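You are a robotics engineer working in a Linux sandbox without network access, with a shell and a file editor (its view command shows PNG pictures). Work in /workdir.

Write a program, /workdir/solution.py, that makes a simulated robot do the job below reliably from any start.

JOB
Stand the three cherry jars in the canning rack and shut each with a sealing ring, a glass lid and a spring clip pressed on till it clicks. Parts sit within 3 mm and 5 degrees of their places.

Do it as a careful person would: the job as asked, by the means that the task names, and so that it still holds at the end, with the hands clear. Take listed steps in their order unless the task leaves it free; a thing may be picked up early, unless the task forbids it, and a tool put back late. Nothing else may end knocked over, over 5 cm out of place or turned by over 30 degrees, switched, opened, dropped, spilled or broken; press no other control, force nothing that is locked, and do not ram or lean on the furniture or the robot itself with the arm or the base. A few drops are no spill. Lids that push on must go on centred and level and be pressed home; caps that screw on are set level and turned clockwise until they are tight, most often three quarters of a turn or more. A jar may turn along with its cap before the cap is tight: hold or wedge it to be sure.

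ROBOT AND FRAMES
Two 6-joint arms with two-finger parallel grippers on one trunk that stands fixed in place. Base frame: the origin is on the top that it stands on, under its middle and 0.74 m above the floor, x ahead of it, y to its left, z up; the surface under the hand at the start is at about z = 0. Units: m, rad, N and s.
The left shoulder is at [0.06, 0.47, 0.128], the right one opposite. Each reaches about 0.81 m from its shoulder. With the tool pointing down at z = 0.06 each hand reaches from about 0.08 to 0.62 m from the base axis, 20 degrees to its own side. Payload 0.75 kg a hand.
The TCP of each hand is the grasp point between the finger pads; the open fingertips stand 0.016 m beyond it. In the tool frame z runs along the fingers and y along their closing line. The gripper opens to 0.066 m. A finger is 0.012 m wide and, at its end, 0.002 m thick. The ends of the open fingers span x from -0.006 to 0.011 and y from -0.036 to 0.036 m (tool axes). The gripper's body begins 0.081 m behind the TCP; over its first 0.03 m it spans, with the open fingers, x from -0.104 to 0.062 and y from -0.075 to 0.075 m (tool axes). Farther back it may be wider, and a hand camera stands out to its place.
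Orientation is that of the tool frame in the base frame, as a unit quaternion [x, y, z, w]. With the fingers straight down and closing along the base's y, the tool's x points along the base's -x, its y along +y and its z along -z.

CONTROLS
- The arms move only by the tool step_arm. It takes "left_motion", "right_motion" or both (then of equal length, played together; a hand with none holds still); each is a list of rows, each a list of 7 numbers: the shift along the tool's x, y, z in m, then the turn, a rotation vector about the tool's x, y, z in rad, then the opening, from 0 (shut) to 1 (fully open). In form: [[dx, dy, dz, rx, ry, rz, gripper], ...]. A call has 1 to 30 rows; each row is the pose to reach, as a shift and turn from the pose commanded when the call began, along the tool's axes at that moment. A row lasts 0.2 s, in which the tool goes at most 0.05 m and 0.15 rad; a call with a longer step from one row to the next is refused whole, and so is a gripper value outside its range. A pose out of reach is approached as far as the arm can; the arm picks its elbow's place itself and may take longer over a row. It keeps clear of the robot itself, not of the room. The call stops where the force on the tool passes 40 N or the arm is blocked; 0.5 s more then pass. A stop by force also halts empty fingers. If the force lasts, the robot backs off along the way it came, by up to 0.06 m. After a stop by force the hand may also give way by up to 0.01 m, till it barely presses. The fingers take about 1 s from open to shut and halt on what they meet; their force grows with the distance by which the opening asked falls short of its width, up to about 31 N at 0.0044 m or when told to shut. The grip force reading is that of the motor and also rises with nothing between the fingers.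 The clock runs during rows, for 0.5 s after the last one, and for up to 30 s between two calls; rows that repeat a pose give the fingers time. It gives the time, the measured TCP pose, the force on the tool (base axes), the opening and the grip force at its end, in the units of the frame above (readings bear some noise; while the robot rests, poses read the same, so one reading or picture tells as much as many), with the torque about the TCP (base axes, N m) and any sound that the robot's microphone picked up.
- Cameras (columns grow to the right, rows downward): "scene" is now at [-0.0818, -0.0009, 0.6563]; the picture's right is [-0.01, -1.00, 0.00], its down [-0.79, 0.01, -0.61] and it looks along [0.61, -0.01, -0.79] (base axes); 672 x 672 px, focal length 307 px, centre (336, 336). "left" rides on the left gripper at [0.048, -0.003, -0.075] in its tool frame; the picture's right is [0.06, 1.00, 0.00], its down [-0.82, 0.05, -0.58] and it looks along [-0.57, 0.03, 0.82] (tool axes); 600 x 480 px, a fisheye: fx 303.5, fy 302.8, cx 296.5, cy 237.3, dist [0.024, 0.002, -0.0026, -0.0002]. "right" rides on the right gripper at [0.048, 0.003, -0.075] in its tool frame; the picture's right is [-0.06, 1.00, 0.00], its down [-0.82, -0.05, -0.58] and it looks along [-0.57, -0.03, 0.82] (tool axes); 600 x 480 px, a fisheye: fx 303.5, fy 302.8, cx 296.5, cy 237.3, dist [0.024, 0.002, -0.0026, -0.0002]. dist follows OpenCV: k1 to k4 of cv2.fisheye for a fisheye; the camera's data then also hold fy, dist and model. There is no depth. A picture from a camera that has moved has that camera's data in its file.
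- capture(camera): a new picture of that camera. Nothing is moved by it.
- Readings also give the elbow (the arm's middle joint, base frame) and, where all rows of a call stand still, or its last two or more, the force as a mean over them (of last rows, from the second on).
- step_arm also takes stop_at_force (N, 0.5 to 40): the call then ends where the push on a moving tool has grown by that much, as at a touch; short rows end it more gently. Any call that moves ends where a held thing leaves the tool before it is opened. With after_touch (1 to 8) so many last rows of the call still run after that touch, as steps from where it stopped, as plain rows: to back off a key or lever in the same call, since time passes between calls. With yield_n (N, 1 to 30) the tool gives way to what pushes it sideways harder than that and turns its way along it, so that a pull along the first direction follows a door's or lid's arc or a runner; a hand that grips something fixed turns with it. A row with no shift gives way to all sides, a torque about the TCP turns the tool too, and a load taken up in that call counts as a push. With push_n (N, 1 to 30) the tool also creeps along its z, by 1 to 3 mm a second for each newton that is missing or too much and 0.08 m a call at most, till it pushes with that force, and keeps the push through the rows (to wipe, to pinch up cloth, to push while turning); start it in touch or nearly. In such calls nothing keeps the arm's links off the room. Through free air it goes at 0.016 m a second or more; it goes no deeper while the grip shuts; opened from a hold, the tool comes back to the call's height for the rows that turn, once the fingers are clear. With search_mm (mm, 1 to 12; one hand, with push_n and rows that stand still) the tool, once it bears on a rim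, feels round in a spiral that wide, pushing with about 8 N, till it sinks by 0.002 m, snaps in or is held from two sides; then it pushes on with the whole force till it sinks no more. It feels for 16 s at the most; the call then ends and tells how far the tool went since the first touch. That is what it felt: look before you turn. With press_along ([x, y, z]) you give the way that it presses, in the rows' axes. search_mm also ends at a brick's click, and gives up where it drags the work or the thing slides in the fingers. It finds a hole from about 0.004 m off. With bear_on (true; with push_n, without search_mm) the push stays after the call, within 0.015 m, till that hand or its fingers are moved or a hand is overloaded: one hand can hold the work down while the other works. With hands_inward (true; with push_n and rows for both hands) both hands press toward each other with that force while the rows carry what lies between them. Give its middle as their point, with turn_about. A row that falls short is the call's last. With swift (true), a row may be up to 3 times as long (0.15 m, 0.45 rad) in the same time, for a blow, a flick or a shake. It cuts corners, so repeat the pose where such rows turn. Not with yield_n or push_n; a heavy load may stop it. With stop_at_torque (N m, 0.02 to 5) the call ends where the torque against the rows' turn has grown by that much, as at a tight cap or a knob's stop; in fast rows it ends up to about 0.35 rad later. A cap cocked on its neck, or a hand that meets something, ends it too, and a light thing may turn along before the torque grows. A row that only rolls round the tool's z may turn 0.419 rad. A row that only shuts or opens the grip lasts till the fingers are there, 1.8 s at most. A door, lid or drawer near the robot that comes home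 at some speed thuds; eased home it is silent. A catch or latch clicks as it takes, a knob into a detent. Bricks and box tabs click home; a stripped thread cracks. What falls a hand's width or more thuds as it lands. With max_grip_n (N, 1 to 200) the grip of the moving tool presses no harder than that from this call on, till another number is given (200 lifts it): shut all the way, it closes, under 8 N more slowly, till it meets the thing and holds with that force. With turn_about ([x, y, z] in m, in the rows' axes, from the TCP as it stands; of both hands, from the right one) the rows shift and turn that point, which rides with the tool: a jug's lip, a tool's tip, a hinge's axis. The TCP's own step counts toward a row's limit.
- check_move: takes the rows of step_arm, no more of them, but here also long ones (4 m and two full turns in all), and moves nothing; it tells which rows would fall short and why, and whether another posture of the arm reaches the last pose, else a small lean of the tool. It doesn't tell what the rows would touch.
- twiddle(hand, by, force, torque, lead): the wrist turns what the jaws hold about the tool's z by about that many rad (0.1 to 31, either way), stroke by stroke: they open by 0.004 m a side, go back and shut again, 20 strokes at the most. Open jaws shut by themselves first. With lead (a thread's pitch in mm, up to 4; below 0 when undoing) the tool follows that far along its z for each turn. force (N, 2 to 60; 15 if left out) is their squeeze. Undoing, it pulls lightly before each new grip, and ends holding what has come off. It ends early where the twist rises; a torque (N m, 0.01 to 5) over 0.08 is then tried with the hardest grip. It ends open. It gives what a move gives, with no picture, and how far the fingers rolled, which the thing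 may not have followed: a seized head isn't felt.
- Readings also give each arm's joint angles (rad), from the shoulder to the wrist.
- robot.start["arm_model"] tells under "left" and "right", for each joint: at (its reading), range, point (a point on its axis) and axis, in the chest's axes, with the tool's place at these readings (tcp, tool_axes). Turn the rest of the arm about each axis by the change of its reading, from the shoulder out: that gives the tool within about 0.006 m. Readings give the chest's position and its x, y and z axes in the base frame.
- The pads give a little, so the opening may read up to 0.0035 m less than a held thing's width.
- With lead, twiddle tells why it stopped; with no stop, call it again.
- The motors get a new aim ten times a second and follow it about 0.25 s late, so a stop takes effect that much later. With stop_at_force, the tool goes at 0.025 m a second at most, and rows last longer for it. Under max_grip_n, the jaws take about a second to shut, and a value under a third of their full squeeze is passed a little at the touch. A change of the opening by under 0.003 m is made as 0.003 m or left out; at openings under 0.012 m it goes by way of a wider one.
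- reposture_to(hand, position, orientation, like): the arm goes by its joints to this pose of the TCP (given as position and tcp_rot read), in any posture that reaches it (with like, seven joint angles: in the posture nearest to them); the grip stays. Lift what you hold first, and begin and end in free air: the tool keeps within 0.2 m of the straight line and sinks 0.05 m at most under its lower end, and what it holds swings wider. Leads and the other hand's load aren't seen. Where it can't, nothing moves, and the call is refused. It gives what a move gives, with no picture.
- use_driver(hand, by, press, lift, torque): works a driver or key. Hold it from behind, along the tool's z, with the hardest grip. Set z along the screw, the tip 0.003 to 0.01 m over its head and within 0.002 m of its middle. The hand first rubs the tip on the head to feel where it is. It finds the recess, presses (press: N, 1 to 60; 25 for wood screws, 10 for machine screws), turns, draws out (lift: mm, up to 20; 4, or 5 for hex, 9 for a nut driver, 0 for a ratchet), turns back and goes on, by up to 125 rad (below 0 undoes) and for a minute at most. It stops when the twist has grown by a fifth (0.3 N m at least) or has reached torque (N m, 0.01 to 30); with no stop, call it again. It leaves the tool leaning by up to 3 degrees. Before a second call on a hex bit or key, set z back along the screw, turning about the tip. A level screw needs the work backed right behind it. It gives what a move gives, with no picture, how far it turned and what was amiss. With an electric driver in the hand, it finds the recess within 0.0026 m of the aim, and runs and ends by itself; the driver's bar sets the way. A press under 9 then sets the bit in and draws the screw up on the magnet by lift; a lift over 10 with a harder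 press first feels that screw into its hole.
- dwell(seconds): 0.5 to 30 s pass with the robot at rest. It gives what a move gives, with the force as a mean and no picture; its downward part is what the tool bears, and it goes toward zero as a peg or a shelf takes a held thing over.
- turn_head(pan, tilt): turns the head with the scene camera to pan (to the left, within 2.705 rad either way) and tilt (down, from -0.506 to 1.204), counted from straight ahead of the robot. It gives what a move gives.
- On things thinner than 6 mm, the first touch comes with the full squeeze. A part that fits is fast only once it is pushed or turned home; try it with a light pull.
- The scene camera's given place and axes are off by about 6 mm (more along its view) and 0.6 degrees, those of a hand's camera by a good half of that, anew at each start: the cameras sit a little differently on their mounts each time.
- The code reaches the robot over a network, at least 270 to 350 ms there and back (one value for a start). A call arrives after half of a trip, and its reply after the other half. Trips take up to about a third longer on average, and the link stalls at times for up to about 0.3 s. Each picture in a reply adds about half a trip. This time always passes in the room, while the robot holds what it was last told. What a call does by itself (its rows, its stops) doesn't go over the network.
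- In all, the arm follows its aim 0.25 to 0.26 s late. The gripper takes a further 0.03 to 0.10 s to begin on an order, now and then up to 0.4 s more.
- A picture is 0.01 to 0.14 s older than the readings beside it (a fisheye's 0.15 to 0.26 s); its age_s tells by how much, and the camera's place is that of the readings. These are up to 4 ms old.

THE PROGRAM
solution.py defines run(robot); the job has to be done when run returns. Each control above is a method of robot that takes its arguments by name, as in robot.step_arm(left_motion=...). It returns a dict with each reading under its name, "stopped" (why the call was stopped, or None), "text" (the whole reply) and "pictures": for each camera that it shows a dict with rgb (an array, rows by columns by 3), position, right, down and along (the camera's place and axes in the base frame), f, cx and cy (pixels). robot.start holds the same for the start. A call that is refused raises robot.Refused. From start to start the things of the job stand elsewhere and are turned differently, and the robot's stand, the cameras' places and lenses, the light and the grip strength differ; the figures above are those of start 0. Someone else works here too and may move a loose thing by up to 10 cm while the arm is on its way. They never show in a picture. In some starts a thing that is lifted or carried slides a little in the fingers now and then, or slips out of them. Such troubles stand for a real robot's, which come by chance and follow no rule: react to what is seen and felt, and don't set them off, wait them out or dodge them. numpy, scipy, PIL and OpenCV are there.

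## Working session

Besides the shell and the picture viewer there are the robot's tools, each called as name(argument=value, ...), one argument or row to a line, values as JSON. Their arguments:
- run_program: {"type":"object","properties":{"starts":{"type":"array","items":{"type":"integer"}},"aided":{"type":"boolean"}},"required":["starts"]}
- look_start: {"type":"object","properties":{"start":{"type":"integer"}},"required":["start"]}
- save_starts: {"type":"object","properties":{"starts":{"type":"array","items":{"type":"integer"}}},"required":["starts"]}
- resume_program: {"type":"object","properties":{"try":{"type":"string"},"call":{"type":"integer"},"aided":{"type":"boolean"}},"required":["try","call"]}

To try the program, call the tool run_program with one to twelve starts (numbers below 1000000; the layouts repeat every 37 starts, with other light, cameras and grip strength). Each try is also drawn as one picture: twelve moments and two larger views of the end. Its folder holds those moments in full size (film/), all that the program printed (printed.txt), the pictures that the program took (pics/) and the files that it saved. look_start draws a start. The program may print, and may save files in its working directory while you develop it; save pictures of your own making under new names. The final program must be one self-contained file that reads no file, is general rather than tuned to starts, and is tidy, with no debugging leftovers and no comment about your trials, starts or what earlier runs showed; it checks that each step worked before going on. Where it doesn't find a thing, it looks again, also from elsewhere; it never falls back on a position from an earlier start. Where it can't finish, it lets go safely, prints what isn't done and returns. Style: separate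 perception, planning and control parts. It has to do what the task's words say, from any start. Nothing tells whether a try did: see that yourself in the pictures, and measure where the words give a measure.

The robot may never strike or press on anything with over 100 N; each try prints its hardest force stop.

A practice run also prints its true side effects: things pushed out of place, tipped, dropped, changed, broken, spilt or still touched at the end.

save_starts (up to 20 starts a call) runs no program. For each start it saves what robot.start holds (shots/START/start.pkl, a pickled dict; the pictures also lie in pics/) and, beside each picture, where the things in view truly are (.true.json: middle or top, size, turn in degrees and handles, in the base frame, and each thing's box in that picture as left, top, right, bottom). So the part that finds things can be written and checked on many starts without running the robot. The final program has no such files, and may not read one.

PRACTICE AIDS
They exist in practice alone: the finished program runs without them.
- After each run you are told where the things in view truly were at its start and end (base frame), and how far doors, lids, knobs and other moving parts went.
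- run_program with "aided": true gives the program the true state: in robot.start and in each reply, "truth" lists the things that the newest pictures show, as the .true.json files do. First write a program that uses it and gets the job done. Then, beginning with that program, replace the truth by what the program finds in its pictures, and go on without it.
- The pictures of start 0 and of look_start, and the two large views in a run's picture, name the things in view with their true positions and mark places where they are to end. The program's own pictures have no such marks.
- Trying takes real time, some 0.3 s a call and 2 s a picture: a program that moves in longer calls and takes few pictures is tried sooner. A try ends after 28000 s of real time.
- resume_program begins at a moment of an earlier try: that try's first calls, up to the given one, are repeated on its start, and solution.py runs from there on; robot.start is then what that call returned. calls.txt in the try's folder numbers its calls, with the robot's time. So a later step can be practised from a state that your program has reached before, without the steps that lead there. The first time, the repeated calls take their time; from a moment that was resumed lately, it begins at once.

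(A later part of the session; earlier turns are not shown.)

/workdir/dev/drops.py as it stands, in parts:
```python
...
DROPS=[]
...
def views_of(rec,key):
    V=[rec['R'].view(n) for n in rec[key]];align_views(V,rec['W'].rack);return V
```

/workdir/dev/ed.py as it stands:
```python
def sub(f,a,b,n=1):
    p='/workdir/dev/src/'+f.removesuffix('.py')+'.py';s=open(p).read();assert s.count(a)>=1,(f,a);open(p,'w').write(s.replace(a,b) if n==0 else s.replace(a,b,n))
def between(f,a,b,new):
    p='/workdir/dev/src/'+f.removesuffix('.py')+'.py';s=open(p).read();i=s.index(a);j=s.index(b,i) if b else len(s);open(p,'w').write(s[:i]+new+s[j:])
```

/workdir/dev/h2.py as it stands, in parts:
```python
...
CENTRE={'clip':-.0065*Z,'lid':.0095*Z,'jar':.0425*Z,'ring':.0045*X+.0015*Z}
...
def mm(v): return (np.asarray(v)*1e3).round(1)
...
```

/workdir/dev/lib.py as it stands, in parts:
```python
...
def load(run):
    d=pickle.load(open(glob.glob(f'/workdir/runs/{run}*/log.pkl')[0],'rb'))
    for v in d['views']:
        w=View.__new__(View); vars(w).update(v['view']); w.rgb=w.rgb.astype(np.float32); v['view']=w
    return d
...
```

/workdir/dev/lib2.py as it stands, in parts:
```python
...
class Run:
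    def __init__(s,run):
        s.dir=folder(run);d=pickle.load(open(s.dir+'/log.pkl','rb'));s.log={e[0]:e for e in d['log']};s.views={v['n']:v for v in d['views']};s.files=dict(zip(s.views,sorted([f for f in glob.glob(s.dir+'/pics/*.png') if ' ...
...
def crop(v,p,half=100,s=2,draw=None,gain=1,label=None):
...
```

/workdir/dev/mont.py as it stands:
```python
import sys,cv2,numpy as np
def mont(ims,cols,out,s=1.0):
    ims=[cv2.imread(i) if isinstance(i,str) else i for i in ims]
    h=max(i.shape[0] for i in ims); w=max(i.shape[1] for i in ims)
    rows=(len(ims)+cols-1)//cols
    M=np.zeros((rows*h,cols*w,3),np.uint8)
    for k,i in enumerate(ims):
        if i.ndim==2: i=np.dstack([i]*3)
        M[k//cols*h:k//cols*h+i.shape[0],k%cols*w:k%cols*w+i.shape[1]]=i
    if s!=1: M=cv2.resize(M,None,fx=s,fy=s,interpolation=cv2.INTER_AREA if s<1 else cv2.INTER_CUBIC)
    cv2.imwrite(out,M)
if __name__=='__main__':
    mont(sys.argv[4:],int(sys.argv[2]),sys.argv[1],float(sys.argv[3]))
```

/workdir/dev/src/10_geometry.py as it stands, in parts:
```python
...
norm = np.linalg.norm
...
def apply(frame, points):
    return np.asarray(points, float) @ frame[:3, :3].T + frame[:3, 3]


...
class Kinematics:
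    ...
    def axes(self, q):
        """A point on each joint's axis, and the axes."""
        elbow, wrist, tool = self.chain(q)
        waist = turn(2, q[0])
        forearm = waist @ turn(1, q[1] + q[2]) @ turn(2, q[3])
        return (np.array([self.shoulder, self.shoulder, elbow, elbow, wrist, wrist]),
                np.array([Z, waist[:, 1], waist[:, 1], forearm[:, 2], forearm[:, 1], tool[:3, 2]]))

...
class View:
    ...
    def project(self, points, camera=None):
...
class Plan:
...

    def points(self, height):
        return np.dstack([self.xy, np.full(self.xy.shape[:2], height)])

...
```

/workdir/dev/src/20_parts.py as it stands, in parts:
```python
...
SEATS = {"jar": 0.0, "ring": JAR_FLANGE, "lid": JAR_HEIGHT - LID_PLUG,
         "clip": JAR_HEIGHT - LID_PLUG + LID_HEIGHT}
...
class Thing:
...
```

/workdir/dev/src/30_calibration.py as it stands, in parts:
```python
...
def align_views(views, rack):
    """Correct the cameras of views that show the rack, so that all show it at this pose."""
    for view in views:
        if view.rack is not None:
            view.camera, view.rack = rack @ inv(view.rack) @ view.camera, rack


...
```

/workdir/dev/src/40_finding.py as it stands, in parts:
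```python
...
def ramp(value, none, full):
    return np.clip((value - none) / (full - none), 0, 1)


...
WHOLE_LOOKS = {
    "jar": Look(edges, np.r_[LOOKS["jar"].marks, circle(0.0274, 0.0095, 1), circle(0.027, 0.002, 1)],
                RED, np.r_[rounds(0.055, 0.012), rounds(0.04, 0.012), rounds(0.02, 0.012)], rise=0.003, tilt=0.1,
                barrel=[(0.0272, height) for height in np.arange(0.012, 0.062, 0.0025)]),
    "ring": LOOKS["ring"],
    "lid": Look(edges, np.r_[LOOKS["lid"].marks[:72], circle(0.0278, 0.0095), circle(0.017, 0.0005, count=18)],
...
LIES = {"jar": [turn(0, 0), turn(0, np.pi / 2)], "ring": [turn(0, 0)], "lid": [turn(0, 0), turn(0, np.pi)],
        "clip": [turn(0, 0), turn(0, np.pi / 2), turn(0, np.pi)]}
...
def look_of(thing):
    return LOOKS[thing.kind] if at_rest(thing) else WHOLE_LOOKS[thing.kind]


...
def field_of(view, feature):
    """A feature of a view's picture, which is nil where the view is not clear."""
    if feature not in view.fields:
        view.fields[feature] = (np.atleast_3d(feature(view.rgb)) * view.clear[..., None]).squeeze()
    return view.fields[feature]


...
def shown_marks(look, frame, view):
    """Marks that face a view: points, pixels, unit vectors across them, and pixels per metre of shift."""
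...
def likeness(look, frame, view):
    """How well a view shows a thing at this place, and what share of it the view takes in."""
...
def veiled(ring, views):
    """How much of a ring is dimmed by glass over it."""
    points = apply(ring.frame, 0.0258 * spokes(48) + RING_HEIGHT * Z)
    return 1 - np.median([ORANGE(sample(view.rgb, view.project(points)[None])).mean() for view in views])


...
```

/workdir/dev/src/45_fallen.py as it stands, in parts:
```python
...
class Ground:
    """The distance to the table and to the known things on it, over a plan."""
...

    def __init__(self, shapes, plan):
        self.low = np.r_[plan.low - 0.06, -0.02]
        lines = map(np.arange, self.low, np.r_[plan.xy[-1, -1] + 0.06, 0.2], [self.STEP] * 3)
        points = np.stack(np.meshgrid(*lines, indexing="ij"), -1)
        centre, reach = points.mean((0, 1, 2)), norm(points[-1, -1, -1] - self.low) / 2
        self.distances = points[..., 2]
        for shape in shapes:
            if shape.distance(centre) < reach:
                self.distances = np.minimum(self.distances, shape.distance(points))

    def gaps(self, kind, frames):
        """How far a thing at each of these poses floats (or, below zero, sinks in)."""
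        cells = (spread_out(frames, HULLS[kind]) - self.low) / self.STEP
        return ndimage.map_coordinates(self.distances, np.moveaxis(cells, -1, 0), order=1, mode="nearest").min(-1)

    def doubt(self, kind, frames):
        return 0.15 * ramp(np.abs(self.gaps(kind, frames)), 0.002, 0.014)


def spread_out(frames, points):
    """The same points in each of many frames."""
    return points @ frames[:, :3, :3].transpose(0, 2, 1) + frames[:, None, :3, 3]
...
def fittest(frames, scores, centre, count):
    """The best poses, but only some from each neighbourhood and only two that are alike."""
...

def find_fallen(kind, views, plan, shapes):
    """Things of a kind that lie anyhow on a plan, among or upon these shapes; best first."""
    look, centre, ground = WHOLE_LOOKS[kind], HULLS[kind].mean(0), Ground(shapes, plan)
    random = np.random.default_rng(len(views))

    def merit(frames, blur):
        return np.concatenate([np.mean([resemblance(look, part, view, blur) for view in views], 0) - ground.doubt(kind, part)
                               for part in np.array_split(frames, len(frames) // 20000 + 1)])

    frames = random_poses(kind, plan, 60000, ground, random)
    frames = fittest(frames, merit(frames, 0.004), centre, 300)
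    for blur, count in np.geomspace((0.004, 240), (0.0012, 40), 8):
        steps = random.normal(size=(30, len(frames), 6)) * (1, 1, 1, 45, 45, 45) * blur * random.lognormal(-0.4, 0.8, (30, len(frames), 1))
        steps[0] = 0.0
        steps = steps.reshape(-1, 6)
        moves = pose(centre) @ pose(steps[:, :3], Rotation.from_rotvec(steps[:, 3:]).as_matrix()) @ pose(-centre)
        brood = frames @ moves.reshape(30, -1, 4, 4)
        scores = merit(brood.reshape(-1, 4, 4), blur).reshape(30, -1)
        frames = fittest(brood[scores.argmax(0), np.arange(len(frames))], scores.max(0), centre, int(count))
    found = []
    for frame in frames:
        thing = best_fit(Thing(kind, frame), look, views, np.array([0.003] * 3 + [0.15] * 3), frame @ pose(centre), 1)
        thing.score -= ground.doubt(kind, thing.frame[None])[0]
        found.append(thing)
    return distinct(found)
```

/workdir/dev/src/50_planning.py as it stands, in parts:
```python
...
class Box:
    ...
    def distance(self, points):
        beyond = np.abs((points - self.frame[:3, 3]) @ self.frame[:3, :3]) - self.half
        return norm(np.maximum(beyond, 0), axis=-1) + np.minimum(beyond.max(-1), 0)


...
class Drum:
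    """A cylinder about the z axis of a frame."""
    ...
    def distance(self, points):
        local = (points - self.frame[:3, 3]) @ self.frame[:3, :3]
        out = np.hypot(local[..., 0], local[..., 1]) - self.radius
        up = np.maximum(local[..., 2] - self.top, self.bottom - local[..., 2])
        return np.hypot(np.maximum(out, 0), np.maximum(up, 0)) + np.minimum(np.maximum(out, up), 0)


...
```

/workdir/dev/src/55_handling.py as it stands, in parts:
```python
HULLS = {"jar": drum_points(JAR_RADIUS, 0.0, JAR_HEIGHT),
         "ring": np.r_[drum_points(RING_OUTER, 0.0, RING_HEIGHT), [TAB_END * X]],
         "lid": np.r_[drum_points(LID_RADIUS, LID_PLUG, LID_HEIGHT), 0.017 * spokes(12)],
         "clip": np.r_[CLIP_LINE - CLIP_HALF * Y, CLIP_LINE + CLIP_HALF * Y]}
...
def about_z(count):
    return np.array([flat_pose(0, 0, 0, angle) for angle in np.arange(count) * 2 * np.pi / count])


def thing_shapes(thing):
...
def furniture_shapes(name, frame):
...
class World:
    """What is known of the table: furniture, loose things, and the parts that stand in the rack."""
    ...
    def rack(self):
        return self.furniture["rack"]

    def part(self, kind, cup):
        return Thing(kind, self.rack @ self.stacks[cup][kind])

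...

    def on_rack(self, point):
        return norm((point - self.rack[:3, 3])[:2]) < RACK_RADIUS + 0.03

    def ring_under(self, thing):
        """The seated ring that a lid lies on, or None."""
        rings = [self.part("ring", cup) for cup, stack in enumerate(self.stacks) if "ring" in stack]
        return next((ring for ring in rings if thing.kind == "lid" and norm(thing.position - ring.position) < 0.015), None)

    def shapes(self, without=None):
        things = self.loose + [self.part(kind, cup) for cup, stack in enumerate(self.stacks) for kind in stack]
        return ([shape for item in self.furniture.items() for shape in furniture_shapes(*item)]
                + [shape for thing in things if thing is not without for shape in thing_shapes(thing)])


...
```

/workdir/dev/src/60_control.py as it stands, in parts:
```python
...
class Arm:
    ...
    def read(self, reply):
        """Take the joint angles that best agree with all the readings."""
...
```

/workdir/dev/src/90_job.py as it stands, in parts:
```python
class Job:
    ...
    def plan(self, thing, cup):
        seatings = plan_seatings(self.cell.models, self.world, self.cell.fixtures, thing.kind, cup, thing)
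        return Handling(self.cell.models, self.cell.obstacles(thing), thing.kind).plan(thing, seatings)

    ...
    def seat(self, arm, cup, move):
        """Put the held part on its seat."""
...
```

```bash
cd /workdir && sed -n 288,320p dev/src/50_planning.py; sed -n 1,50p dev/src/55_handling.py; cat dev/f1.py dev/drops.py dev/x30.py; cat dev/build.py dev/mk2.sh; cat dev/tr.sh
```

```text
def plan_view(planner, q, target, distance, seen_from=(), slant=0.35, along=0 * X):
    """Joint angles for a clear look at target: about that slanted, along a line, and unlike earlier looks."""
    options = []
    for tilt, azimuth in itertools.product((0.1, 0.35, 0.6, 0.85, 1.05), np.arange(12) * np.pi / 6):
        back = np.cos(tilt) * Z - np.sin(tilt) * heading(azimuth)
        sight = target + np.linspace(0.035, distance, 20)[:, None] * back
        hidden = sum(shape.distance(sight).min() < 0.012 for shape in planner.obstacles)
        alike = sum(max(0.0, 0.75 - angle_between(back, eye - target)) for eye in seen_from)
        cost = abs(tilt - slant) + 2.0 * hidden + 3.0 * alike - 2.0 * abs(back @ along)
        options += [(viewing_pose(planner.model, target, distance, azimuth, tilt, roll), cost)
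                    for roll in np.arange(8) * np.pi / 4]
    tools, costs = zip(*options)
    return planner.best(tools, q, 0.025, np.array(costs))


def rack_viewpoints(planner, centre, count):
    """Joint angles for varied looks at the rack."""
    outward = bearing(centre - planner.model.nominal.shoulder)
    draws = np.random.default_rng(0).uniform((0.19, outward - 1.8, 0.0, -np.pi), (0.34, outward + 1.8, 0.85, np.pi), (600, 4))
    q = planner.model.joints(np.array([viewing_pose(planner.model, centre, *draw) for draw in draws]))
    q = q[planner.allowed(q)]
    return list(q[planner.clearance(q) > 0.045][:count])


def pinch_pose(point, azimuth, lean):
    """The tool pose with the middle of the fingertips at point and a level closing line."""
    axes = tool_axes(azimuth, lean)
    return pose(point - axes @ TIP, axes)


HULLS = {"jar": drum_points(JAR_RADIUS, 0.0, JAR_HEIGHT),
         "ring": np.r_[drum_points(RING_OUTER, 0.0, RING_HEIGHT), [TAB_END * X]],
         "lid": np.r_[drum_points(LID_RADIUS, LID_PLUG, LID_HEIGHT), 0.017 * spokes(12)],
         "clip": np.r_[CLIP_LINE - CLIP_HALF * Y, CLIP_LINE + CLIP_HALF * Y]}
SYMMETRY = {"jar": 24, "ring": 1, "lid": 24, "clip": 2}


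def about_z(count):
    return np.array([flat_pose(0, 0, 0, angle) for angle in np.arange(count) * 2 * np.pi / count])


def thing_shapes(thing):
    frame = thing.frame
    if thing.kind == "jar":
        return [Drum(frame, JAR_RADIUS, 0.0, JAR_FLANGE), Drum(frame, 0.0224, 0.0, JAR_HEIGHT)]
    if thing.kind == "lid":
        return [Drum(frame, LID_RADIUS, 0.0, LID_HEIGHT)]
    if thing.kind == "ring":
        return [Drum(frame, RING_OUTER, 0.0, RING_HEIGHT),
                Box(frame @ pose((0.033, 0.0, 0.0015)), (0.005, TAB_HALF, 0.0015))]
    return [Box(frame @ pose((x, 0.0, z)), (width, CLIP_HALF, height)) for x, z, width, height in (
        (0.0, 0.007, 0.012, 0.007), (0.0, 0.0, 0.03, 0.002), (0.031, -0.013, 0.003, 0.014), (-0.031, -0.013, 0.003, 0.014))]


def furniture_shapes(name, frame):
    if name == "rack":
        return ([Drum(frame, RACK_RADIUS, 0.0, PLATE_TOP)]
                + [Drum(frame @ pose(cup), CUP_RADIUS, 0.0, CUP_TOP - PLATE_TOP) for cup in CUPS]
                + [Box(frame @ flat_pose(*HANDLE_OUT * heading(angle), angle), (0.005, HANDLE_HALF, HANDLE_TOP))
                   for angle in HANDLES])
    if name == "ring board":
        return [Box(frame, (*RING_BOARD, BOARD_TOP))] + [
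            Drum(frame @ pose(peg), radius, 0.0, top) for peg in PEGS for radius, top in ((0.028, 0.019), (0.021, 0.022))]
    if name == "clip board":
        return [Box(frame, (*CLIP_BOARD, BOARD_TOP))] + [
            Box(frame @ pose(k * BLOCK_PITCH * X), (*BLOCK_HALF, BLOCK_TOP)) for k in (-1, 0, 1)]
    if name == "pot":
        return [Drum(frame, POT_RADIUS, 0.0, POT_HEIGHT), Box(frame @ pose(0.135 * Z), (0.05, POT_HANDLES, 0.025))]
    slope, length = np.arctan2(LEAFLET_HEIGHT, LEAFLET_DEPTH), np.hypot(LEAFLET_HEIGHT, LEAFLET_DEPTH)
    return [Box(frame @ pose(rotation=turn(1, -slope)) @ pose((length / 2, 0.0, -0.05)), (length / 2, LEAFLET_HALF, 0.055))]


class World:
    """What is known of the table: furniture, loose things, and the parts that stand in the rack."""

    def __init__(self):
        self.furniture = {}
        self.loose = []
exec(open('/workdir/dev/drops.py').read())
import time,multiprocessing as mp
cv2.setNumThreads(1)
def others(r): return [q['c'] for q in DROPS if q['R'] is r['R'] and q['kind']==r['kind'] and q['n']<r['n']]+[apply(t.frame,CENTRE[t.kind]) for t in r['W'].loose+[r['W'].part(k,c) for c,s in enumerate(r['W'].stacks) for k in s] if t.kind==r['kind']]
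def tilt(th): return deg(np.arccos(th.frame[2,2]))
def one(k):
    r=DROPS[k];out=r['name'].ljust(12)+'T%3d z%3d'%(r['truth']['tilt'],r['c'][2]*1e3);res=[]
    for key,c,h in (('survey',r['tip'],.13),('close',r['c']+[.008,-.006,0],.03)):
        if key not in MODE or norm((r['c']-c)[:2])>.14: out+=' | -'.ljust(34);res.append(None);continue
        V=views_of(r,key);t=time.time();F=find_fallen(r['kind'],V,Plan.around(c,h,.005),r['W'].shapes())
        F=[f for f in F if norm(apply(f.frame,CENTRE[f.kind])-r['c'])<.02 or all(norm(apply(f.frame,CENTRE[f.kind])-o)>.025 for o in others(r))]
        e=[norm(apply(f.frame,CENTRE[f.kind])-r['c']) for f in F];j=next((j for j,x in enumerate(e) if x<.02),None)
        out+=(' | '+('MISS' if j is None else '#%d %.2f e%2.0f t%3.0f'%(j,F[j].score,e[j]*1e3,tilt(F[j])))+' fp %.2f %.0fs'%(max([f.score for i,f in enumerate(F) if i!=j],default=0),time.time()-t)).ljust(34)
        res.append([(f.frame,f.score) for f in F])
    print(out,flush=True);return res
if __name__=='__main__':
    kinds=sys.argv[1].split(',');MODE=sys.argv[2] if len(sys.argv)>2 else 'survey close'
    ks=[k for k,r in enumerate(DROPS) if r['kind'] in kinds]
    with mp.Pool(2) as P: pickle.dump(dict(zip(ks,P.map(one,ks,1))),open('/tmp/f1.pkl','wb'))
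exec(open('/workdir/dev/lib2.py').read())
DROPS=[]
for d in sorted(glob.glob('/workdir/runs/036_start*')):
    R=Run(d)
    for rec in pickle.load(open(d+'/drops.pkl','rb')):
        if 'truth' not in rec or len(rec['close'])<3: continue
        W=World();W.furniture,loose,W.stacks=rec['world'];W.loose=[Thing(*t) for t in loose]
        rk=[t for w in R.views.values() for t in w['truth'] if t['name']=='canning rack' and w['n']<=rec['close'][-1]][-1]
        g=(W.rack[:3,3]-rk['centre'])*[1,1,0];t=rec['truth']
        C=[u for n in rec['close'] for u in R.views[n]['truth'] if u['name']==t['name'] and norm(np.subtract(u['centre'],t['centre']))<.03]
        t=C[-1] if C else t
        rec.update(R=R,W=W,truth=t,c=np.array(t['centre'])+g,name='%s %d %s'%(d[-2:],rec['n'],rec['kind']));DROPS.append(rec)
def views_of(rec,key):
    V=[rec['R'].view(n) for n in rec[key]];align_views(V,rec['W'].rack);return V
CAP=1300
def experiment(robot):
    job=Job(robot);cell,W=job.cell,job.world;cell.link.take_over();job.scout.explore();r=rng();data=[];lost=[]
    def seat_next(kind):
        for _ in range(7):
            step=next((s for s in job.open_steps() if s[0]==kind),None)
            if step is None or not any(t.kind==kind for t in W.loose): return
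            try:
                job.let_go();job.advance(*step)
                if kind in W.stacks[step[1]]: return
            except Trouble as e: pass
    def drop(kind,skip=0):
        step=next((s for s in job.open_steps() if s[0]==kind),None)
        if step is None or not any(t.kind==kind for t in W.loose): return
        for _ in range(skip+3):
            DROP['armed']=skip<=0;skip-=1
            try: job.advance(*step)
            except Trouble as e:
                if 'left the tool' in str(e): break
                job.let_go()
            if kind in W.stacks[step[1]]: return
        else: DROP['armed']=False;return
        arm=next(a for a in cell.arms.values() if a.load);tip=apply(arm.tool,TIP);arm.take(None);foot=tip*(1,1,0)
        rec=dict(kind=kind,tip=tip,n=SPY.n,side=arm.side,survey=[],close=[]);data.append(rec)
        arm.shift(.05*Z,.02);arm.grip(FULL_OPENING)
        cell.unexplored=[Drum(pose(foot),.13,0,JAR_HEIGHT if kind=='jar' else BLOCK_TOP)]+lost
        try:
            V=[]
            for k in range(3): V.append(cell.look_at(arm,foot,.27,V,slant=.25));rec['survey'].append(SPY.n)
            known=[t.position for t in W.loose if t.kind==kind]+[W.part(kind,c).position for c,s in enumerate(W.stacks) if kind in s]+[d['truth']['centre'] for d in data if d['kind']==kind and 'truth' in d]
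            def new(): return [t for v in VIEWS if v['n']>rec['n'] for t in v['truth'] if KIND.get(t['name'])==kind and all(norm((np.array(t['centre'])+gauge()-k)[:2])>.02 for k in known)]
            if not new(): cell.overview()
            if new():
                t=rec['truth']=new()[-1];c=np.array(t['centre'])+gauge();T('DROPPED',kind,'tip',mm(tip),'at',mm(c),'tilt',t['tilt'],mm(t['foot_top_z']))
                lost.append(Drum(pose(c*(1,1,0)),.045,0,t['foot_top_z'][1]));cell.unexplored=list(lost)
                V=[];arm=cell.free_arm(cell.nearest_side(c))
                for k in range(3): V.append(cell.look_at(arm,c,.17,V));rec['close'].append(SPY.n)
            else: T('DROPPED',kind,'tip',mm(tip),'not seen')
        except Trouble: pass
        cell.unexplored=list(lost);rec['world']=(dict(W.furniture),[(t.kind,t.frame) for t in W.loose],[dict(s) for s in W.stacks])
        pickle.dump(data,open('drops.pkl','wb'));print(kind,rec.get('truth',{}).get('centre'),rec.get('truth',{}).get('tilt'))
    mode=r.integers(3)
    if mode==0:
        drop('jar');seat_next('jar');drop('jar')
    elif mode==1:
        seat_next('jar');seat_next('jar');drop('jar')
    else:
        for _ in range(3): seat_next('jar')
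    drop('ring')
    if mode==0: drop('ring')
    seat_next('ring');seat_next('ring')
    drop('lid');drop('lid');seat_next('lid')
    for skip in r.permutation([1,2,2]): drop('clip',skip)
import sys,glob
src=''.join(open(f).read() for f in sorted(glob.glob('/workdir/dev/src/*.py')))
open('/workdir/dev/sol.py','w').write(src)
if len(sys.argv)>1:
    src+='\n\n'+open('/workdir/dev/harness.py').read()+'\n'+open(sys.argv[1]).read()
open('/workdir/solution.py','w').write(src)
#!/bin/sh
cd /workdir && cat dev/src/*.py dev/h2.py $1 > solution.py && python3 -m py_compile solution.py
#!/bin/sh
# condensed trace
grep -v -E "^ *[0-9]+ +[0-9]+s +(rack [lr] after_look \[|trim|lower|shut|cal |jar under)" $1/trace.txt | cut -c1-150
```

```bash
cd /workdir && cat dev/lib2.py | head -60; python3 - <<'E'
exec(open('/workdir/dev/ed.py').read())
sub('45_fallen','''    def __init__(self, shapes, plan):
''','''    def __init__(self, world, plan, without):
''')
sub('45_fallen','''        for shape in shapes:
            if shape.distance(centre) < reach:
                self.distances = np.minimum(self.distances, shape.distance(points))
''','''        for shape in world.shapes(without):
            if shape.distance(centre) < reach:
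                self.distances = np.minimum(self.distances, shape.distance(points))
        for hollow in world.hollows():
            self.distances = np.maximum(self.distances, -hollow.distance(points))
''')
sub('45_fallen','''def find_fallen(kind, views, plan, shapes):
    """Things of a kind that lie anyhow on a plan, among or upon these shapes; best first."""
    look, centre, ground = WHOLE_LOOKS[kind], HULLS[kind].mean(0), Ground(shapes, plan)
''','''def unexplained(view, known):
    """A view in which lines and colours count for little where known things account for them."""
    view, marked = copy.copy(view), np.zeros(view.clear.shape, np.float32)
    for thing in known:
        marks = look_of(thing).marks
        dashes = apply(thing.frame, marks[:, None, 0] + marks[:, None, 1] * [[-0.003], [0.003]])
        if norm(thing.position - view.eye) < 0.6:
            cv2.polylines(marked, np.rint(view.project(dashes)).astype(np.int32), False, 1.0, 3)
    view.fields = {feature: field_of(view, feature) * (1 - 0.8 * marked[..., None]) for feature in (edges, orange_edges)}
    return view


def find_fallen(kind, views, plan, world, without=None):
    """Things of a kind that lie anyhow on a plan, among or upon the known things; best first."""
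    look, centre, ground = WHOLE_LOOKS[kind], HULLS[kind].mean(0), Ground(world, plan, without)
    views = [unexplained(view, world.things(without) + [Thing(*item) for item in world.furniture.items()]) for view in views]
''')
sub('55_handling','''    def shapes(self, without=None):
        things = self.loose + [self.part(kind, cup) for cup, stack in enumerate(self.stacks) for kind in stack]
        return ([shape for item in self.furniture.items() for shape in furniture_shapes(*item)]
                + [shape for thing in things if thing is not without for shape in thing_shapes(thing)])
''','''    def things(self, without=None):
        parts = [self.part(kind, cup) for cup, stack in enumerate(self.stacks) for kind in stack]
        return [thing for thing in self.loose + parts if thing is not without]

    def shapes(self, without=None):
        return ([shape for item in self.furniture.items() for shape in furniture_shapes(*item)]
                + [shape for thing in self.things(without) for shape in thing_shapes(thing)])

    def hollows(self):
        """The empty cups and the mouths of the open jars in the rack."""
        return [Drum(self.seat("ring", cup), 0.021, -0.015, 0.02) if stack else Drum(self.seat("jar", cup), 0.03, 0.0, 0.04)
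                for cup, stack in enumerate(self.stacks) if "lid" not in stack]
''')
E
sed -i "s/r\['W'\].shapes())/r['W'])/" dev/f1.py; python3 dev/build.py; cd dev; OMP_NUM_THREADS=1 timeout 570 python3 f1.py lid,clip
```

```text
import sys,pickle,glob,json
sys.path.insert(0,'/workdir/dev')
exec(''.join(open(f).read() for f in sorted(glob.glob('/workdir/dev/src/*.py'))))
from mont import mont
np.set_printoptions(precision=1,suppress=True,linewidth=200)
deg=np.degrees;sys._cls=globals()
KIND={'open cherry jar':'jar','sealing ring':'ring','glass lid':'lid','spring clip':'clip'}
CENTRE={'clip':-.0065*Z,'lid':.0095*Z,'jar':.0425*Z,'ring':.0045*X+.0015*Z}
def mm(v): return (np.asarray(v)*1e3).round(1)
def folder(run): return sorted(glob.glob(f'/workdir/runs/{run}*'))[0] if not run.startswith('/') else run
class Run:
    def __init__(s,run):
        s.dir=folder(run);d=pickle.load(open(s.dir+'/log.pkl','rb'));s.log={e[0]:e for e in d['log']};s.views={v['n']:v for v in d['views']};s.files=dict(zip(s.views,sorted([f for f in glob.glob(s.dir+'/pics/*.png') if '/000_' not in f],key=lambda f:int(f.split('/')[-1].split('_')[0]))[-len(s.views):]))
    def job(s,k=-1): return pickle.load(open(sorted(glob.glob(s.dir+'/ck_*'),key=lambda f:int(f.split('_')[-1][:-4]))[k],'rb'))[1]
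    def view(s,n):
        v=s.views[n];w=View.__new__(View);vars(w).update(v['view']);w.rgb=cv2.imread(s.files[n])[...,::-1].astype(np.float32)
        w.fields={};w.clear=np.ones(w.rgb.shape[:2],np.float32);w.rack=v.get('seen_rack');w.n=n
        if w.tool is not None: hide_hand(w,v['width'])
        return w
def hide_hand(view,width):
    fingers = np.r_[finger_points(width), [(-0.06, y, -0.06) for y in (-0.08, 0.08)]]
    for side in (-1, 1): view.hide(apply(view.tool, fingers[fingers[:, 1] * side >= 0]))
    view.clear[view.clear.shape[0] * 5 // 6:] = 0.0
def bgr(v): return np.ascontiguousarray(np.clip(v.rgb,0,255).astype(np.uint8)[...,::-1])
def crop(v,p,half=100,s=2,draw=None,gain=1,label=None):
    c=v.project(np.array(p)); M=np.array([[s,0,-s*(c[0]-half)],[0,s,-s*(c[1]-half)]])
    im=cv2.warpAffine(np.clip(bgr(v)*float(gain),0,255).astype(np.uint8),M,(int(2*half*s),int(2*half*s)),flags=cv2.INTER_CUBIC)
    for pts,col in (draw or []):
        px=v.project(pts).reshape(-1,2)@M[:,:2].T+M[:,2]
        for x in px:
            if np.all(np.abs(x)<5000): cv2.circle(im,tuple(np.rint(x*8).astype(int).tolist()),6,col,-1,cv2.LINE_AA,3)
    if label: cv2.putText(im,label,(2,12),0,.45,(0,255,255))
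    return im
def marks(th,w,col=(255,0,255)): return (shown_marks(look_of(th),th.frame,w)[0],col)
def calls(R,a,b,side):
    arm=R.job().cell.arms[side];arm.heard=[];last=None
    for n in range(a,b+1):
        if n not in R.log: continue
        _,k,kw,rep=R.log[n];arm.read(rep);rows=kw.get(side+'_motion')
        print(n,k[:4],rows and len(rows),'tip',mm(apply(arm.tool,TIP)),'dq',mm(arm.q-last) if last is not None else arm.q.round(2).tolist(),'F',rep[side+'_wrist_force'],'w',mm(arm.width),rows and mm(rows[-1][:3]));last=arm.q
def truth_thing(R,n,kind,near,yaw=0.):
    v=R.views[n];C=[t for t in v['truth'] if KIND.get(t['name'])==kind];t=min(C,key=lambda t:norm(near-np.array(t['centre'])))
    rk=[t for w in R.views.values() for t in w['truth'] if t['name']=='canning rack' and w['n']<=n][-1]
    g=((v.get('seen_rack') if v.get('seen_rack') is not None else v['rack'])[:3,3]-rk['centre'])*[1,1,0]
    Rm=turn(2,yaw);return Thing(kind,pose(np.array(t['centre'])+g-Rm@CENTRE[kind],Rm)),t
66 365 lid  T  0 z 10 | #0 0.41 e 1 t  1 fp 0.25 9s     | #0 0.48 e 1 t  0 fp 0.19 7s    
66 328 lid  T 20 z103 | MISS fp 0.32 10s                | #0 0.26 e 1 t 19 fp 0.24 8s    
67 319 lid  T  0 z105 | MISS fp 0.34 9s                 | #0 0.28 e 1 t  1 fp 0.20 7s    
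67 357 lid  T 90 z 28 | #2 0.30 e 2 t 88 fp 0.32 11s    | #2 0.30 e 9 t 23 fp 0.49 7s    
68 324 lid  T  0 z 96 | MISS fp 0.34 10s                | #0 0.15 e 5 t 10 fp 0.13 9s    
68 361 lid  T  0 z 18 | MISS fp 0.29 10s                | #0 0.39 e 2 t  1 fp 0.24 9s    
69 355 lid  T  0 z 10 | -                               | #0 0.55 e 3 t  0 fp 0.11 9s    
69 624 clip T  0 z100 | MISS fp 0.31 8s                 | MISS fp 0.20 6s                
69 411 lid  T  0 z 10 | #1 0.44 e 3 t  9 fp 0.45 10s    | #0 0.51 e 2 t  1 fp 0.14 9s    
69 742 clip T 90 z  7 | #0 0.38 e 1 t 98 fp 0.32 7s     | #0 0.40 e 2 t 91 fp 0.16 7s    
69 792 clip T 90 z  7 | #0 0.40 e 2 t 89 fp 0.34 8s     | #0 0.42 e 2 t 91 fp 0.17 7s    
70 335 lid  T  0 z 10 | #0 0.46 e 1 t  0 fp 0.41 9s     | #0 0.54 e 1 t  1 fp 0.17 8s    
70 373 lid  T  0 z 96 | MISS fp 0.27 10s                | #1 0.23 e 9 t  4 fp 0.23 10s   
71 444 lid  T  0 z105 | MISS fp 0.48 8s                 | #0 0.38 e 1 t  2 fp 0.22 8s    
71 482 lid  T 32 z105 | MISS fp 0.31 9s                 | MISS fp 0.26 9s                
72 323 lid  T 26 z 16 | #1 0.37 e 5 t 25 fp 0.47 8s     | #0 0.42 e 5 t 25 fp 0.10 9s    
72 360 lid  T  0 z 10 | #1 0.38 e 2 t  0 fp 0.38 10s    | #0 0.44 e 3 t  1 fp 0.27 8s    
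73 308 lid  T180 z 20 | #1 0.30 e 0 t179 fp 0.33 9s     | #0 0.43 e 1 t179 fp 0.21 7s    
73 347 lid  T  0 z105 | #1 0.27 e 1 t  0 fp 0.35 10s    | #0 0.34 e 1 t  1 fp 0.15 8s    
74 332 lid  T  0 z 10 | #0 0.38 e 1 t  1 fp 0.28 7s     | #0 0.46 e 1 t  0 fp 0.23 8s    
74 469 clip T 99 z 11 | -                               | #0 0.42 e 1 t 99 fp 0.15 9s    
74 369 lid  T  0 z 10 | #0 0.41 e 2 t  2 fp 0.34 9s     | #0 0.52 e 2 t  1 fp 0.15 9s    
74 529 clip T  0 z100 | MISS fp 0.27 9s                 | MISS fp 0.23 8s                
74 685 clip T 90 z  7 | MISS fp 0.29 8s                 | #1 0.14 e13 t 99 fp 0.34 6s    
```

```bash
cd /workdir/dev && cat mont.py; cat > f2.py <<'E'
exec(open('/workdir/dev/drops.py').read())
res=pickle.load(open('/tmp/f1.pkl','rb'));ims=[]
for nm in sys.argv[1].split(','):
    k=next(k for k,r in enumerate(DROPS) if r['name'].startswith(nm.replace('-',' ')));r=DROPS[k]
    for j,key in enumerate(('survey','close')):
        if key not in sys.argv[2]: continue
        for v in views_of(r,key)[:int(sys.argv[3])]:
            F=(res.get(k) or [None,None])[j] if len(sys.argv)>4 else None
            d=[(shown_marks(WHOLE_LOOKS[r['kind']],F[0][0],v)[0],(255,0,255))] if F else []
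            h=.062*300/norm(v.eye-r['c'])
            ims.append(crop(v,r['c'],h,125/h,d,label=r['name']+' '+key)[:248,:248])
mont(ims,int(sys.argv[5]) if len(sys.argv)>5 else 6)
E
python3 f2.py 66-328,67-319,68-324,70-373,71-482,69-624,74-529,68-361 'survey close' 3
```

```text
import sys,cv2,numpy as np
def mont(ims,cols,out,s=1.0):
    ims=[cv2.imread(i) if isinstance(i,str) else i for i in ims]
    h=max(i.shape[0] for i in ims); w=max(i.shape[1] for i in ims)
    rows=(len(ims)+cols-1)//cols
    M=np.zeros((rows*h,cols*w,3),np.uint8)
    for k,i in enumerate(ims):
        if i.ndim==2: i=np.dstack([i]*3)
        M[k//cols*h:k//cols*h+i.shape[0],k%cols*w:k%cols*w+i.shape[1]]=i
    if s!=1: M=cv2.resize(M,None,fx=s,fy=s,interpolation=cv2.INTER_AREA if s<1 else cv2.INTER_CUBIC)
    cv2.imwrite(out,M)
if __name__=='__main__':
    mont(sys.argv[4:],int(sys.argv[2]),sys.argv[1],float(sys.argv[3]))Traceback (most recent call last):
  File "/workdir/dev/f2.py", line 12, in <module>
    mont(ims,int(sys.argv[5]) if len(sys.argv)>5 else 6)
    ~~~~^^^^^^^^^^^^^^^^^^^^^^^^^^^^^^^^^^^^^^^^^^^^^^^^
TypeError: mont() missing 1 required positional argument: 'out'
```

```bash
cd /workdir/dev && sed -i "s#else 6)#else 6,'/workdir/v/a.png')#" f2.py && python3 f2.py 66-328,67-319,68-324,70-373,71-482,69-624,74-529,68-361 'survey close' 3
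```

```text
(no output)
```

View /workdir/v/a.png

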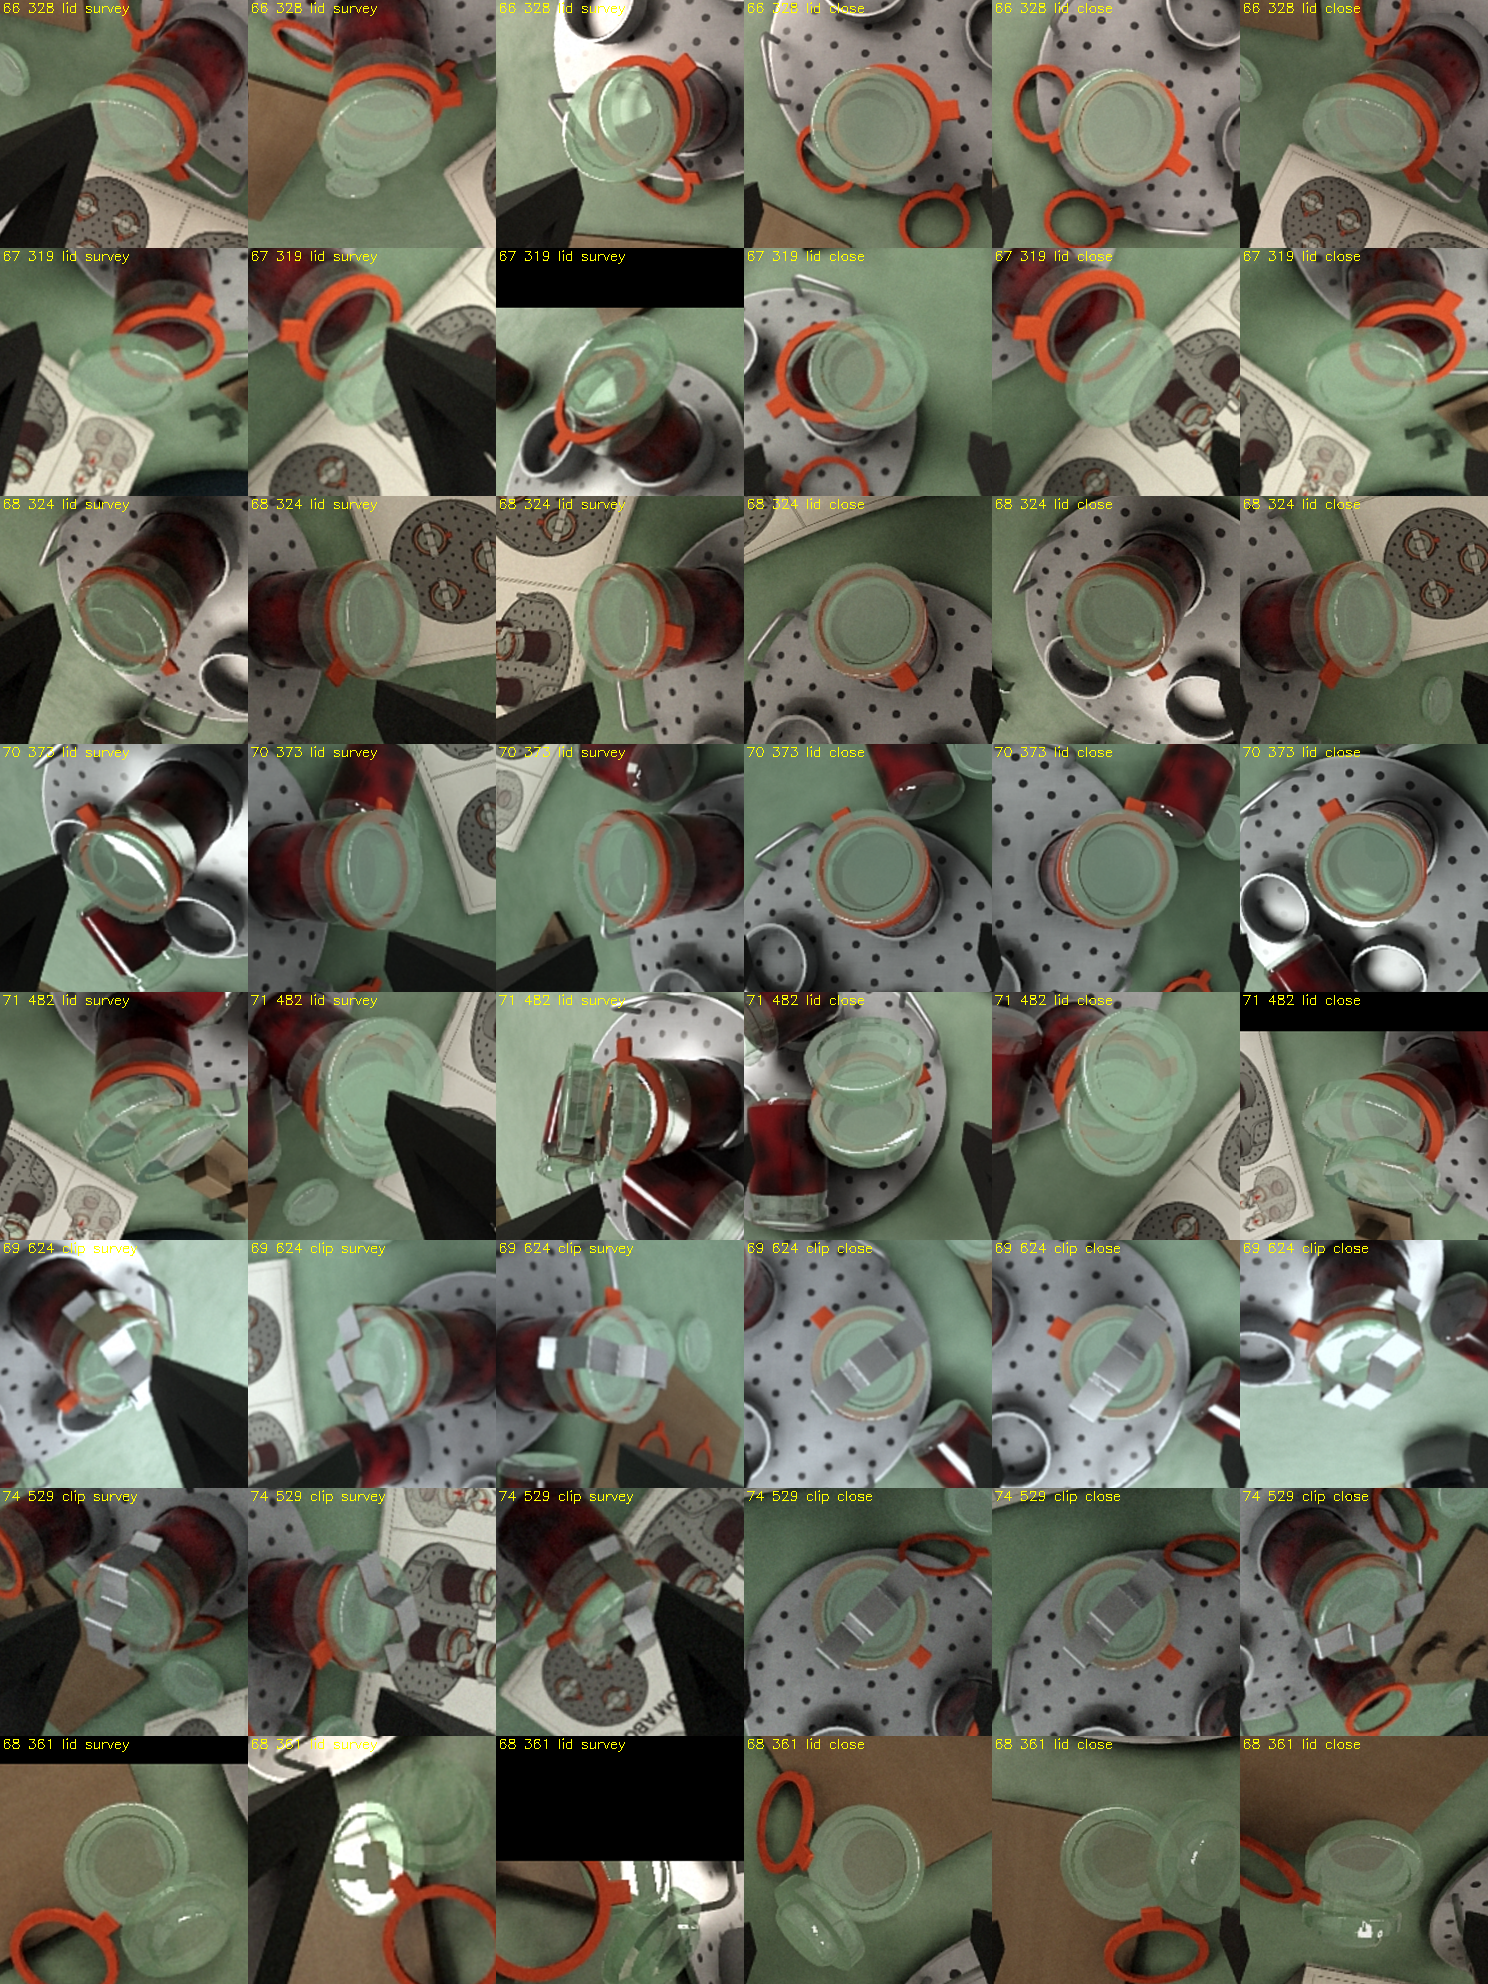

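```bash
cd /workdir/dev && cat > f3.py <<'E'
exec(open('/workdir/dev/drops.py').read())
res=pickle.load(open('/tmp/f1.pkl','rb'));ims=[]
for k,rs in res.items():
    r=DROPS[k]
    if r['kind']=='lid' and r['c'][2]>.09:
        ring=min([t for t in r['W'].things() if t.kind=='ring'],key=lambda t:norm(t.position-r['c']));print(r['name'],'veiled %.2f'%veiled(ring,views_of(r,'close')),mm(r['c']-ring.position))
    for key,F in zip(('survey','close'),rs):
        for f,s in [x for x in F or [] if norm(apply(x[0],CENTRE[r['kind']])-r['c'])>.02][:1]:
            if s<.3: continue
            c=apply(f,CENTRE[r['kind']]);v=min(views_of(r,key),key=lambda v:-likeness(WHOLE_LOOKS[r['kind']],f,v)[0]);h=.062*300/norm(v.eye-c)
            ims.append(crop(v,c,h,100/h,[(shown_marks(WHOLE_LOOKS[r['kind']],f,v)[0][::2],(255,0,255))],label=r['name']+' %s %.2f z%d'%(key[0],s,c[2]*1e3))[:198,:198])
mont(ims,7,'/workdir/v/a.png')
for d in sorted(glob.glob('/workdir/runs/035_start*')):
    R=Run(d);out=[]
    ns=[n for n,v in R.views.items() if 'sits' in v['tag']]
    for n in ns:
        v=R.views[n]
        lids=[f for k,f in v['loose'] if k=='lid' and f[2,3]>.07]
        if lids and n-1 not in ns:
            W=World();W.furniture={'rack':v['rack']};W.stacks=v['stacks'];ring=W.ring_under(Thing('lid',lids[0]))
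            if ring: w=R.view(n);align_views([w],W.rack);out.append('%.2f'%veiled(ring,[w]))
    print(d[-2:],*out)
E
python3 f3.py
```

```text
66 328 lid veiled 0.67 [-4.1 -5.5  9.9]
67 319 lid veiled 0.44 [21.  -6.6 12.7]
68 324 lid veiled 1.00 [-0.5 -0.1  3.2]
70 373 lid veiled 1.00 [0.2 0.8 2.9]
71 444 lid veiled 0.46 [ 11.8 -14.4  12.9]
71 482 lid veiled 0.85 [ 6.9 -7.9 13. ]
73 347 lid veiled 0.48 [ 16.  -14.1  12.8]
51 1.00 0.94 1.00 0.87 0.99 0.95
52 1.00 0.83 1.00 1.00 1.00 0.94 1.00 1.00
53 1.00 0.95 1.00 1.00 1.00 1.00
54 0.96 0.96 1.00 0.93 1.00 0.96
55 0.84 0.99 1.00 1.00 0.93 1.00
56 1.00 0.98 1.00 1.00 1.00 0.80
57 1.00 1.00 1.00 0.99 1.00 1.00
58 1.00 0.94 0.96 0.96
59 0.98 0.97 1.00 1.00 1.00 0.96
60 1.00 0.94 1.00 0.98 0.94 1.00
61 0.99 1.00 1.00 1.00 1.00 1.00
62 0.88 0.96 0.86 0.78 0.75 0.94
```

View /workdir/v/a.png

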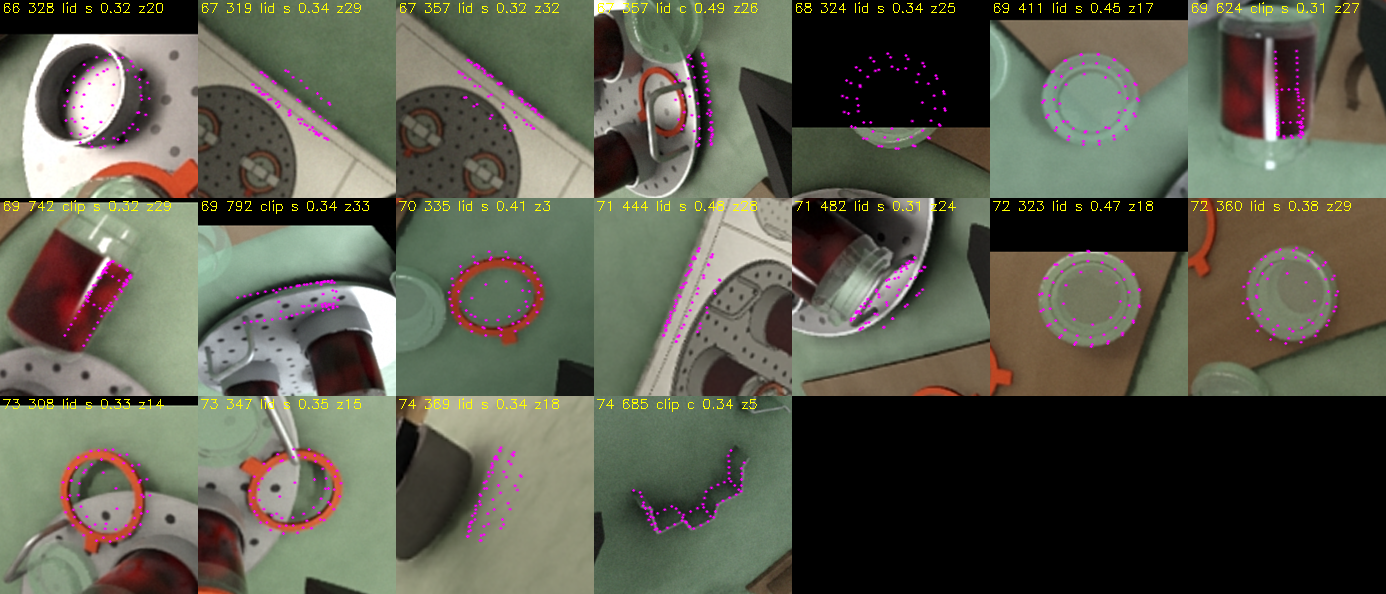

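```bash
cd /workdir && python3 - <<'E'
exec(open('/workdir/dev/ed.py').read())
sub('45_fallen','''    def doubt(self, kind, frames):
        return 0.15 * ramp(np.abs(self.gaps(kind, frames)), 0.002, 0.014)
''','''    def doubt(self, kind, frames):
        """A price for floating, for sinking in, and for standing higher on end than a thing tends to."""
        hull = HULLS[kind] - HULLS[kind].mean(0)
        stature, usual = (-(axes[:, 2, :3] @ hull.T).min(1) for axes in (frames, np.array(LIES[kind])))
        return 0.15 * ramp(np.abs(self.gaps(kind, frames)), 0.002, 0.014) + 0.1 * ramp(stature - usual.max(), 0.004, 0.014)
''')
sub('45_fallen','''    frames = fittest(frames, merit(frames, 0.004), centre, 300)
''','''    frames = fittest(frames, merit(frames, 0.004), centre, 300)
    for cup in world.cups_awaiting(kind):
        seat = world.seat(kind, cup)
        frames = np.r_[frames, seat @ about_z(12)] if plan.covers(seat[:3, 3]) else frames
''')
sub('10_geometry','''    def points(self, height):
''','''    def covers(self, point):
        return np.all((self.low < point[:2]) & (point[:2] < self.xy[-1, -1]))

    def points(self, height):
''')
sub('55_handling','''    def on_rack(self, point):
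''','''    def cups_awaiting(self, kind):
        return [cup for cup, stack in enumerate(self.stacks) if len(stack) == list(SEATS).index(kind)]

    def on_rack(self, point):
''')
E
cd dev; OMP_NUM_THREADS=1 timeout 570 python3 f1.py jar,clip
```

```text
63 308 jar  T 98 z 43 | #0 0.24 e12 t115 fp 0.10 14s    | #0 0.30 e 1 t 97 fp 0.12 11s   
63 113 jar  T  0 z 52 | #0 0.37 e 0 t  0 fp 0.20 15s    | #0 0.47 e 0 t  0 fp 0.22 11s   
64 214 jar  T 89 z 28 | #1 0.20 e 1 t 87 fp 0.25 13s    | #0 0.38 e 1 t 89 fp 0.18 10s   
65 157 jar  T  0 z 52 | #0 0.37 e 1 t  0 fp 0.12 14s    | #0 0.47 e 1 t  0 fp 0.25 13s   
65 353 jar  T 89 z 28 | #0 0.35 e 2 t 89 fp 0.15 16s    | #0 0.36 e 3 t 90 fp 0.00 13s   
66 113 jar  T 88 z 27 | MISS fp 0.21 13s                | #0 0.39 e 1 t 88 fp 0.23 12s   
67 180 jar  T  0 z 42 | #0 0.59 e 1 t  0 fp 0.31 13s    | #0 0.53 e 0 t  1 fp 0.31 10s   
66 183 jar  T 88 z 27 | MISS fp 0.22 14s                | #0 0.39 e 2 t 88 fp 0.11 13s   
68 112 jar  T 88 z 27 | -                               | #0 0.37 e 2 t 87 fp 0.14 13s   
68 182 jar  T 89 z 28 | #0 0.41 e 2 t 88 fp 0.21 18s    | #0 0.35 e 2 t 89 fp 0.18 14s   
69 112 jar  T 89 z 28 | #0 0.19 e19 t 75 fp 0.13 16s    | #0 0.16 e15 t121 fp 0.16 13s   
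69 624 clip T  0 z100 | MISS fp 0.28 10s                | MISS fp 0.17 9s                
69 216 jar  T  0 z 52 | #0 0.23 e18 t  2 fp 0.15 13s    | #0 0.40 e 1 t  0 fp 0.17 15s   
69 742 clip T 90 z  7 | #0 0.38 e 5 t102 fp 0.28 8s     | #0 0.40 e 2 t 90 fp 0.12 9s    
69 792 clip T 90 z  7 | #0 0.40 e 2 t 89 fp 0.26 9s     | #0 0.41 e 2 t 92 fp 0.18 7s    
70 195 jar  T 90 z 27 | -                               | #0 0.43 e 0 t 90 fp 0.17 13s   
71 113 jar  T  0 z 42 | -                               | #0 0.57 e 0 t  0 fp 0.31 13s   
70 125 jar  T  0 z 72 | #0 0.52 e 1 t  0 fp 0.27 16s    | #0 0.39 e 0 t  0 fp 0.13 13s   
72 180 jar  T 88 z 27 | -                               | #0 0.40 e 1 t 88 fp 0.12 15s   
72 112 jar  T  0 z 42 | #0 0.53 e 2 t  0 fp 0.21 10s    | #0 0.52 e 2 t  0 fp 0.26 10s   
74 469 clip T 99 z 11 | -                               | #0 0.42 e 1 t 99 fp 0.13 7s    
74 529 clip T  0 z100 | MISS fp 0.26 7s                 | MISS fp 0.19 7s                
74 177 jar  T 88 z 27 | #0 0.30 e 1 t 86 fp 0.12 18s    | #0 0.32 e 1 t 87 fp 0.15 15s   
74 685 clip T 90 z  7 | MISS fp 0.30 8s                 | #1 0.13 e16 t104 fp 0.35 8s    
```

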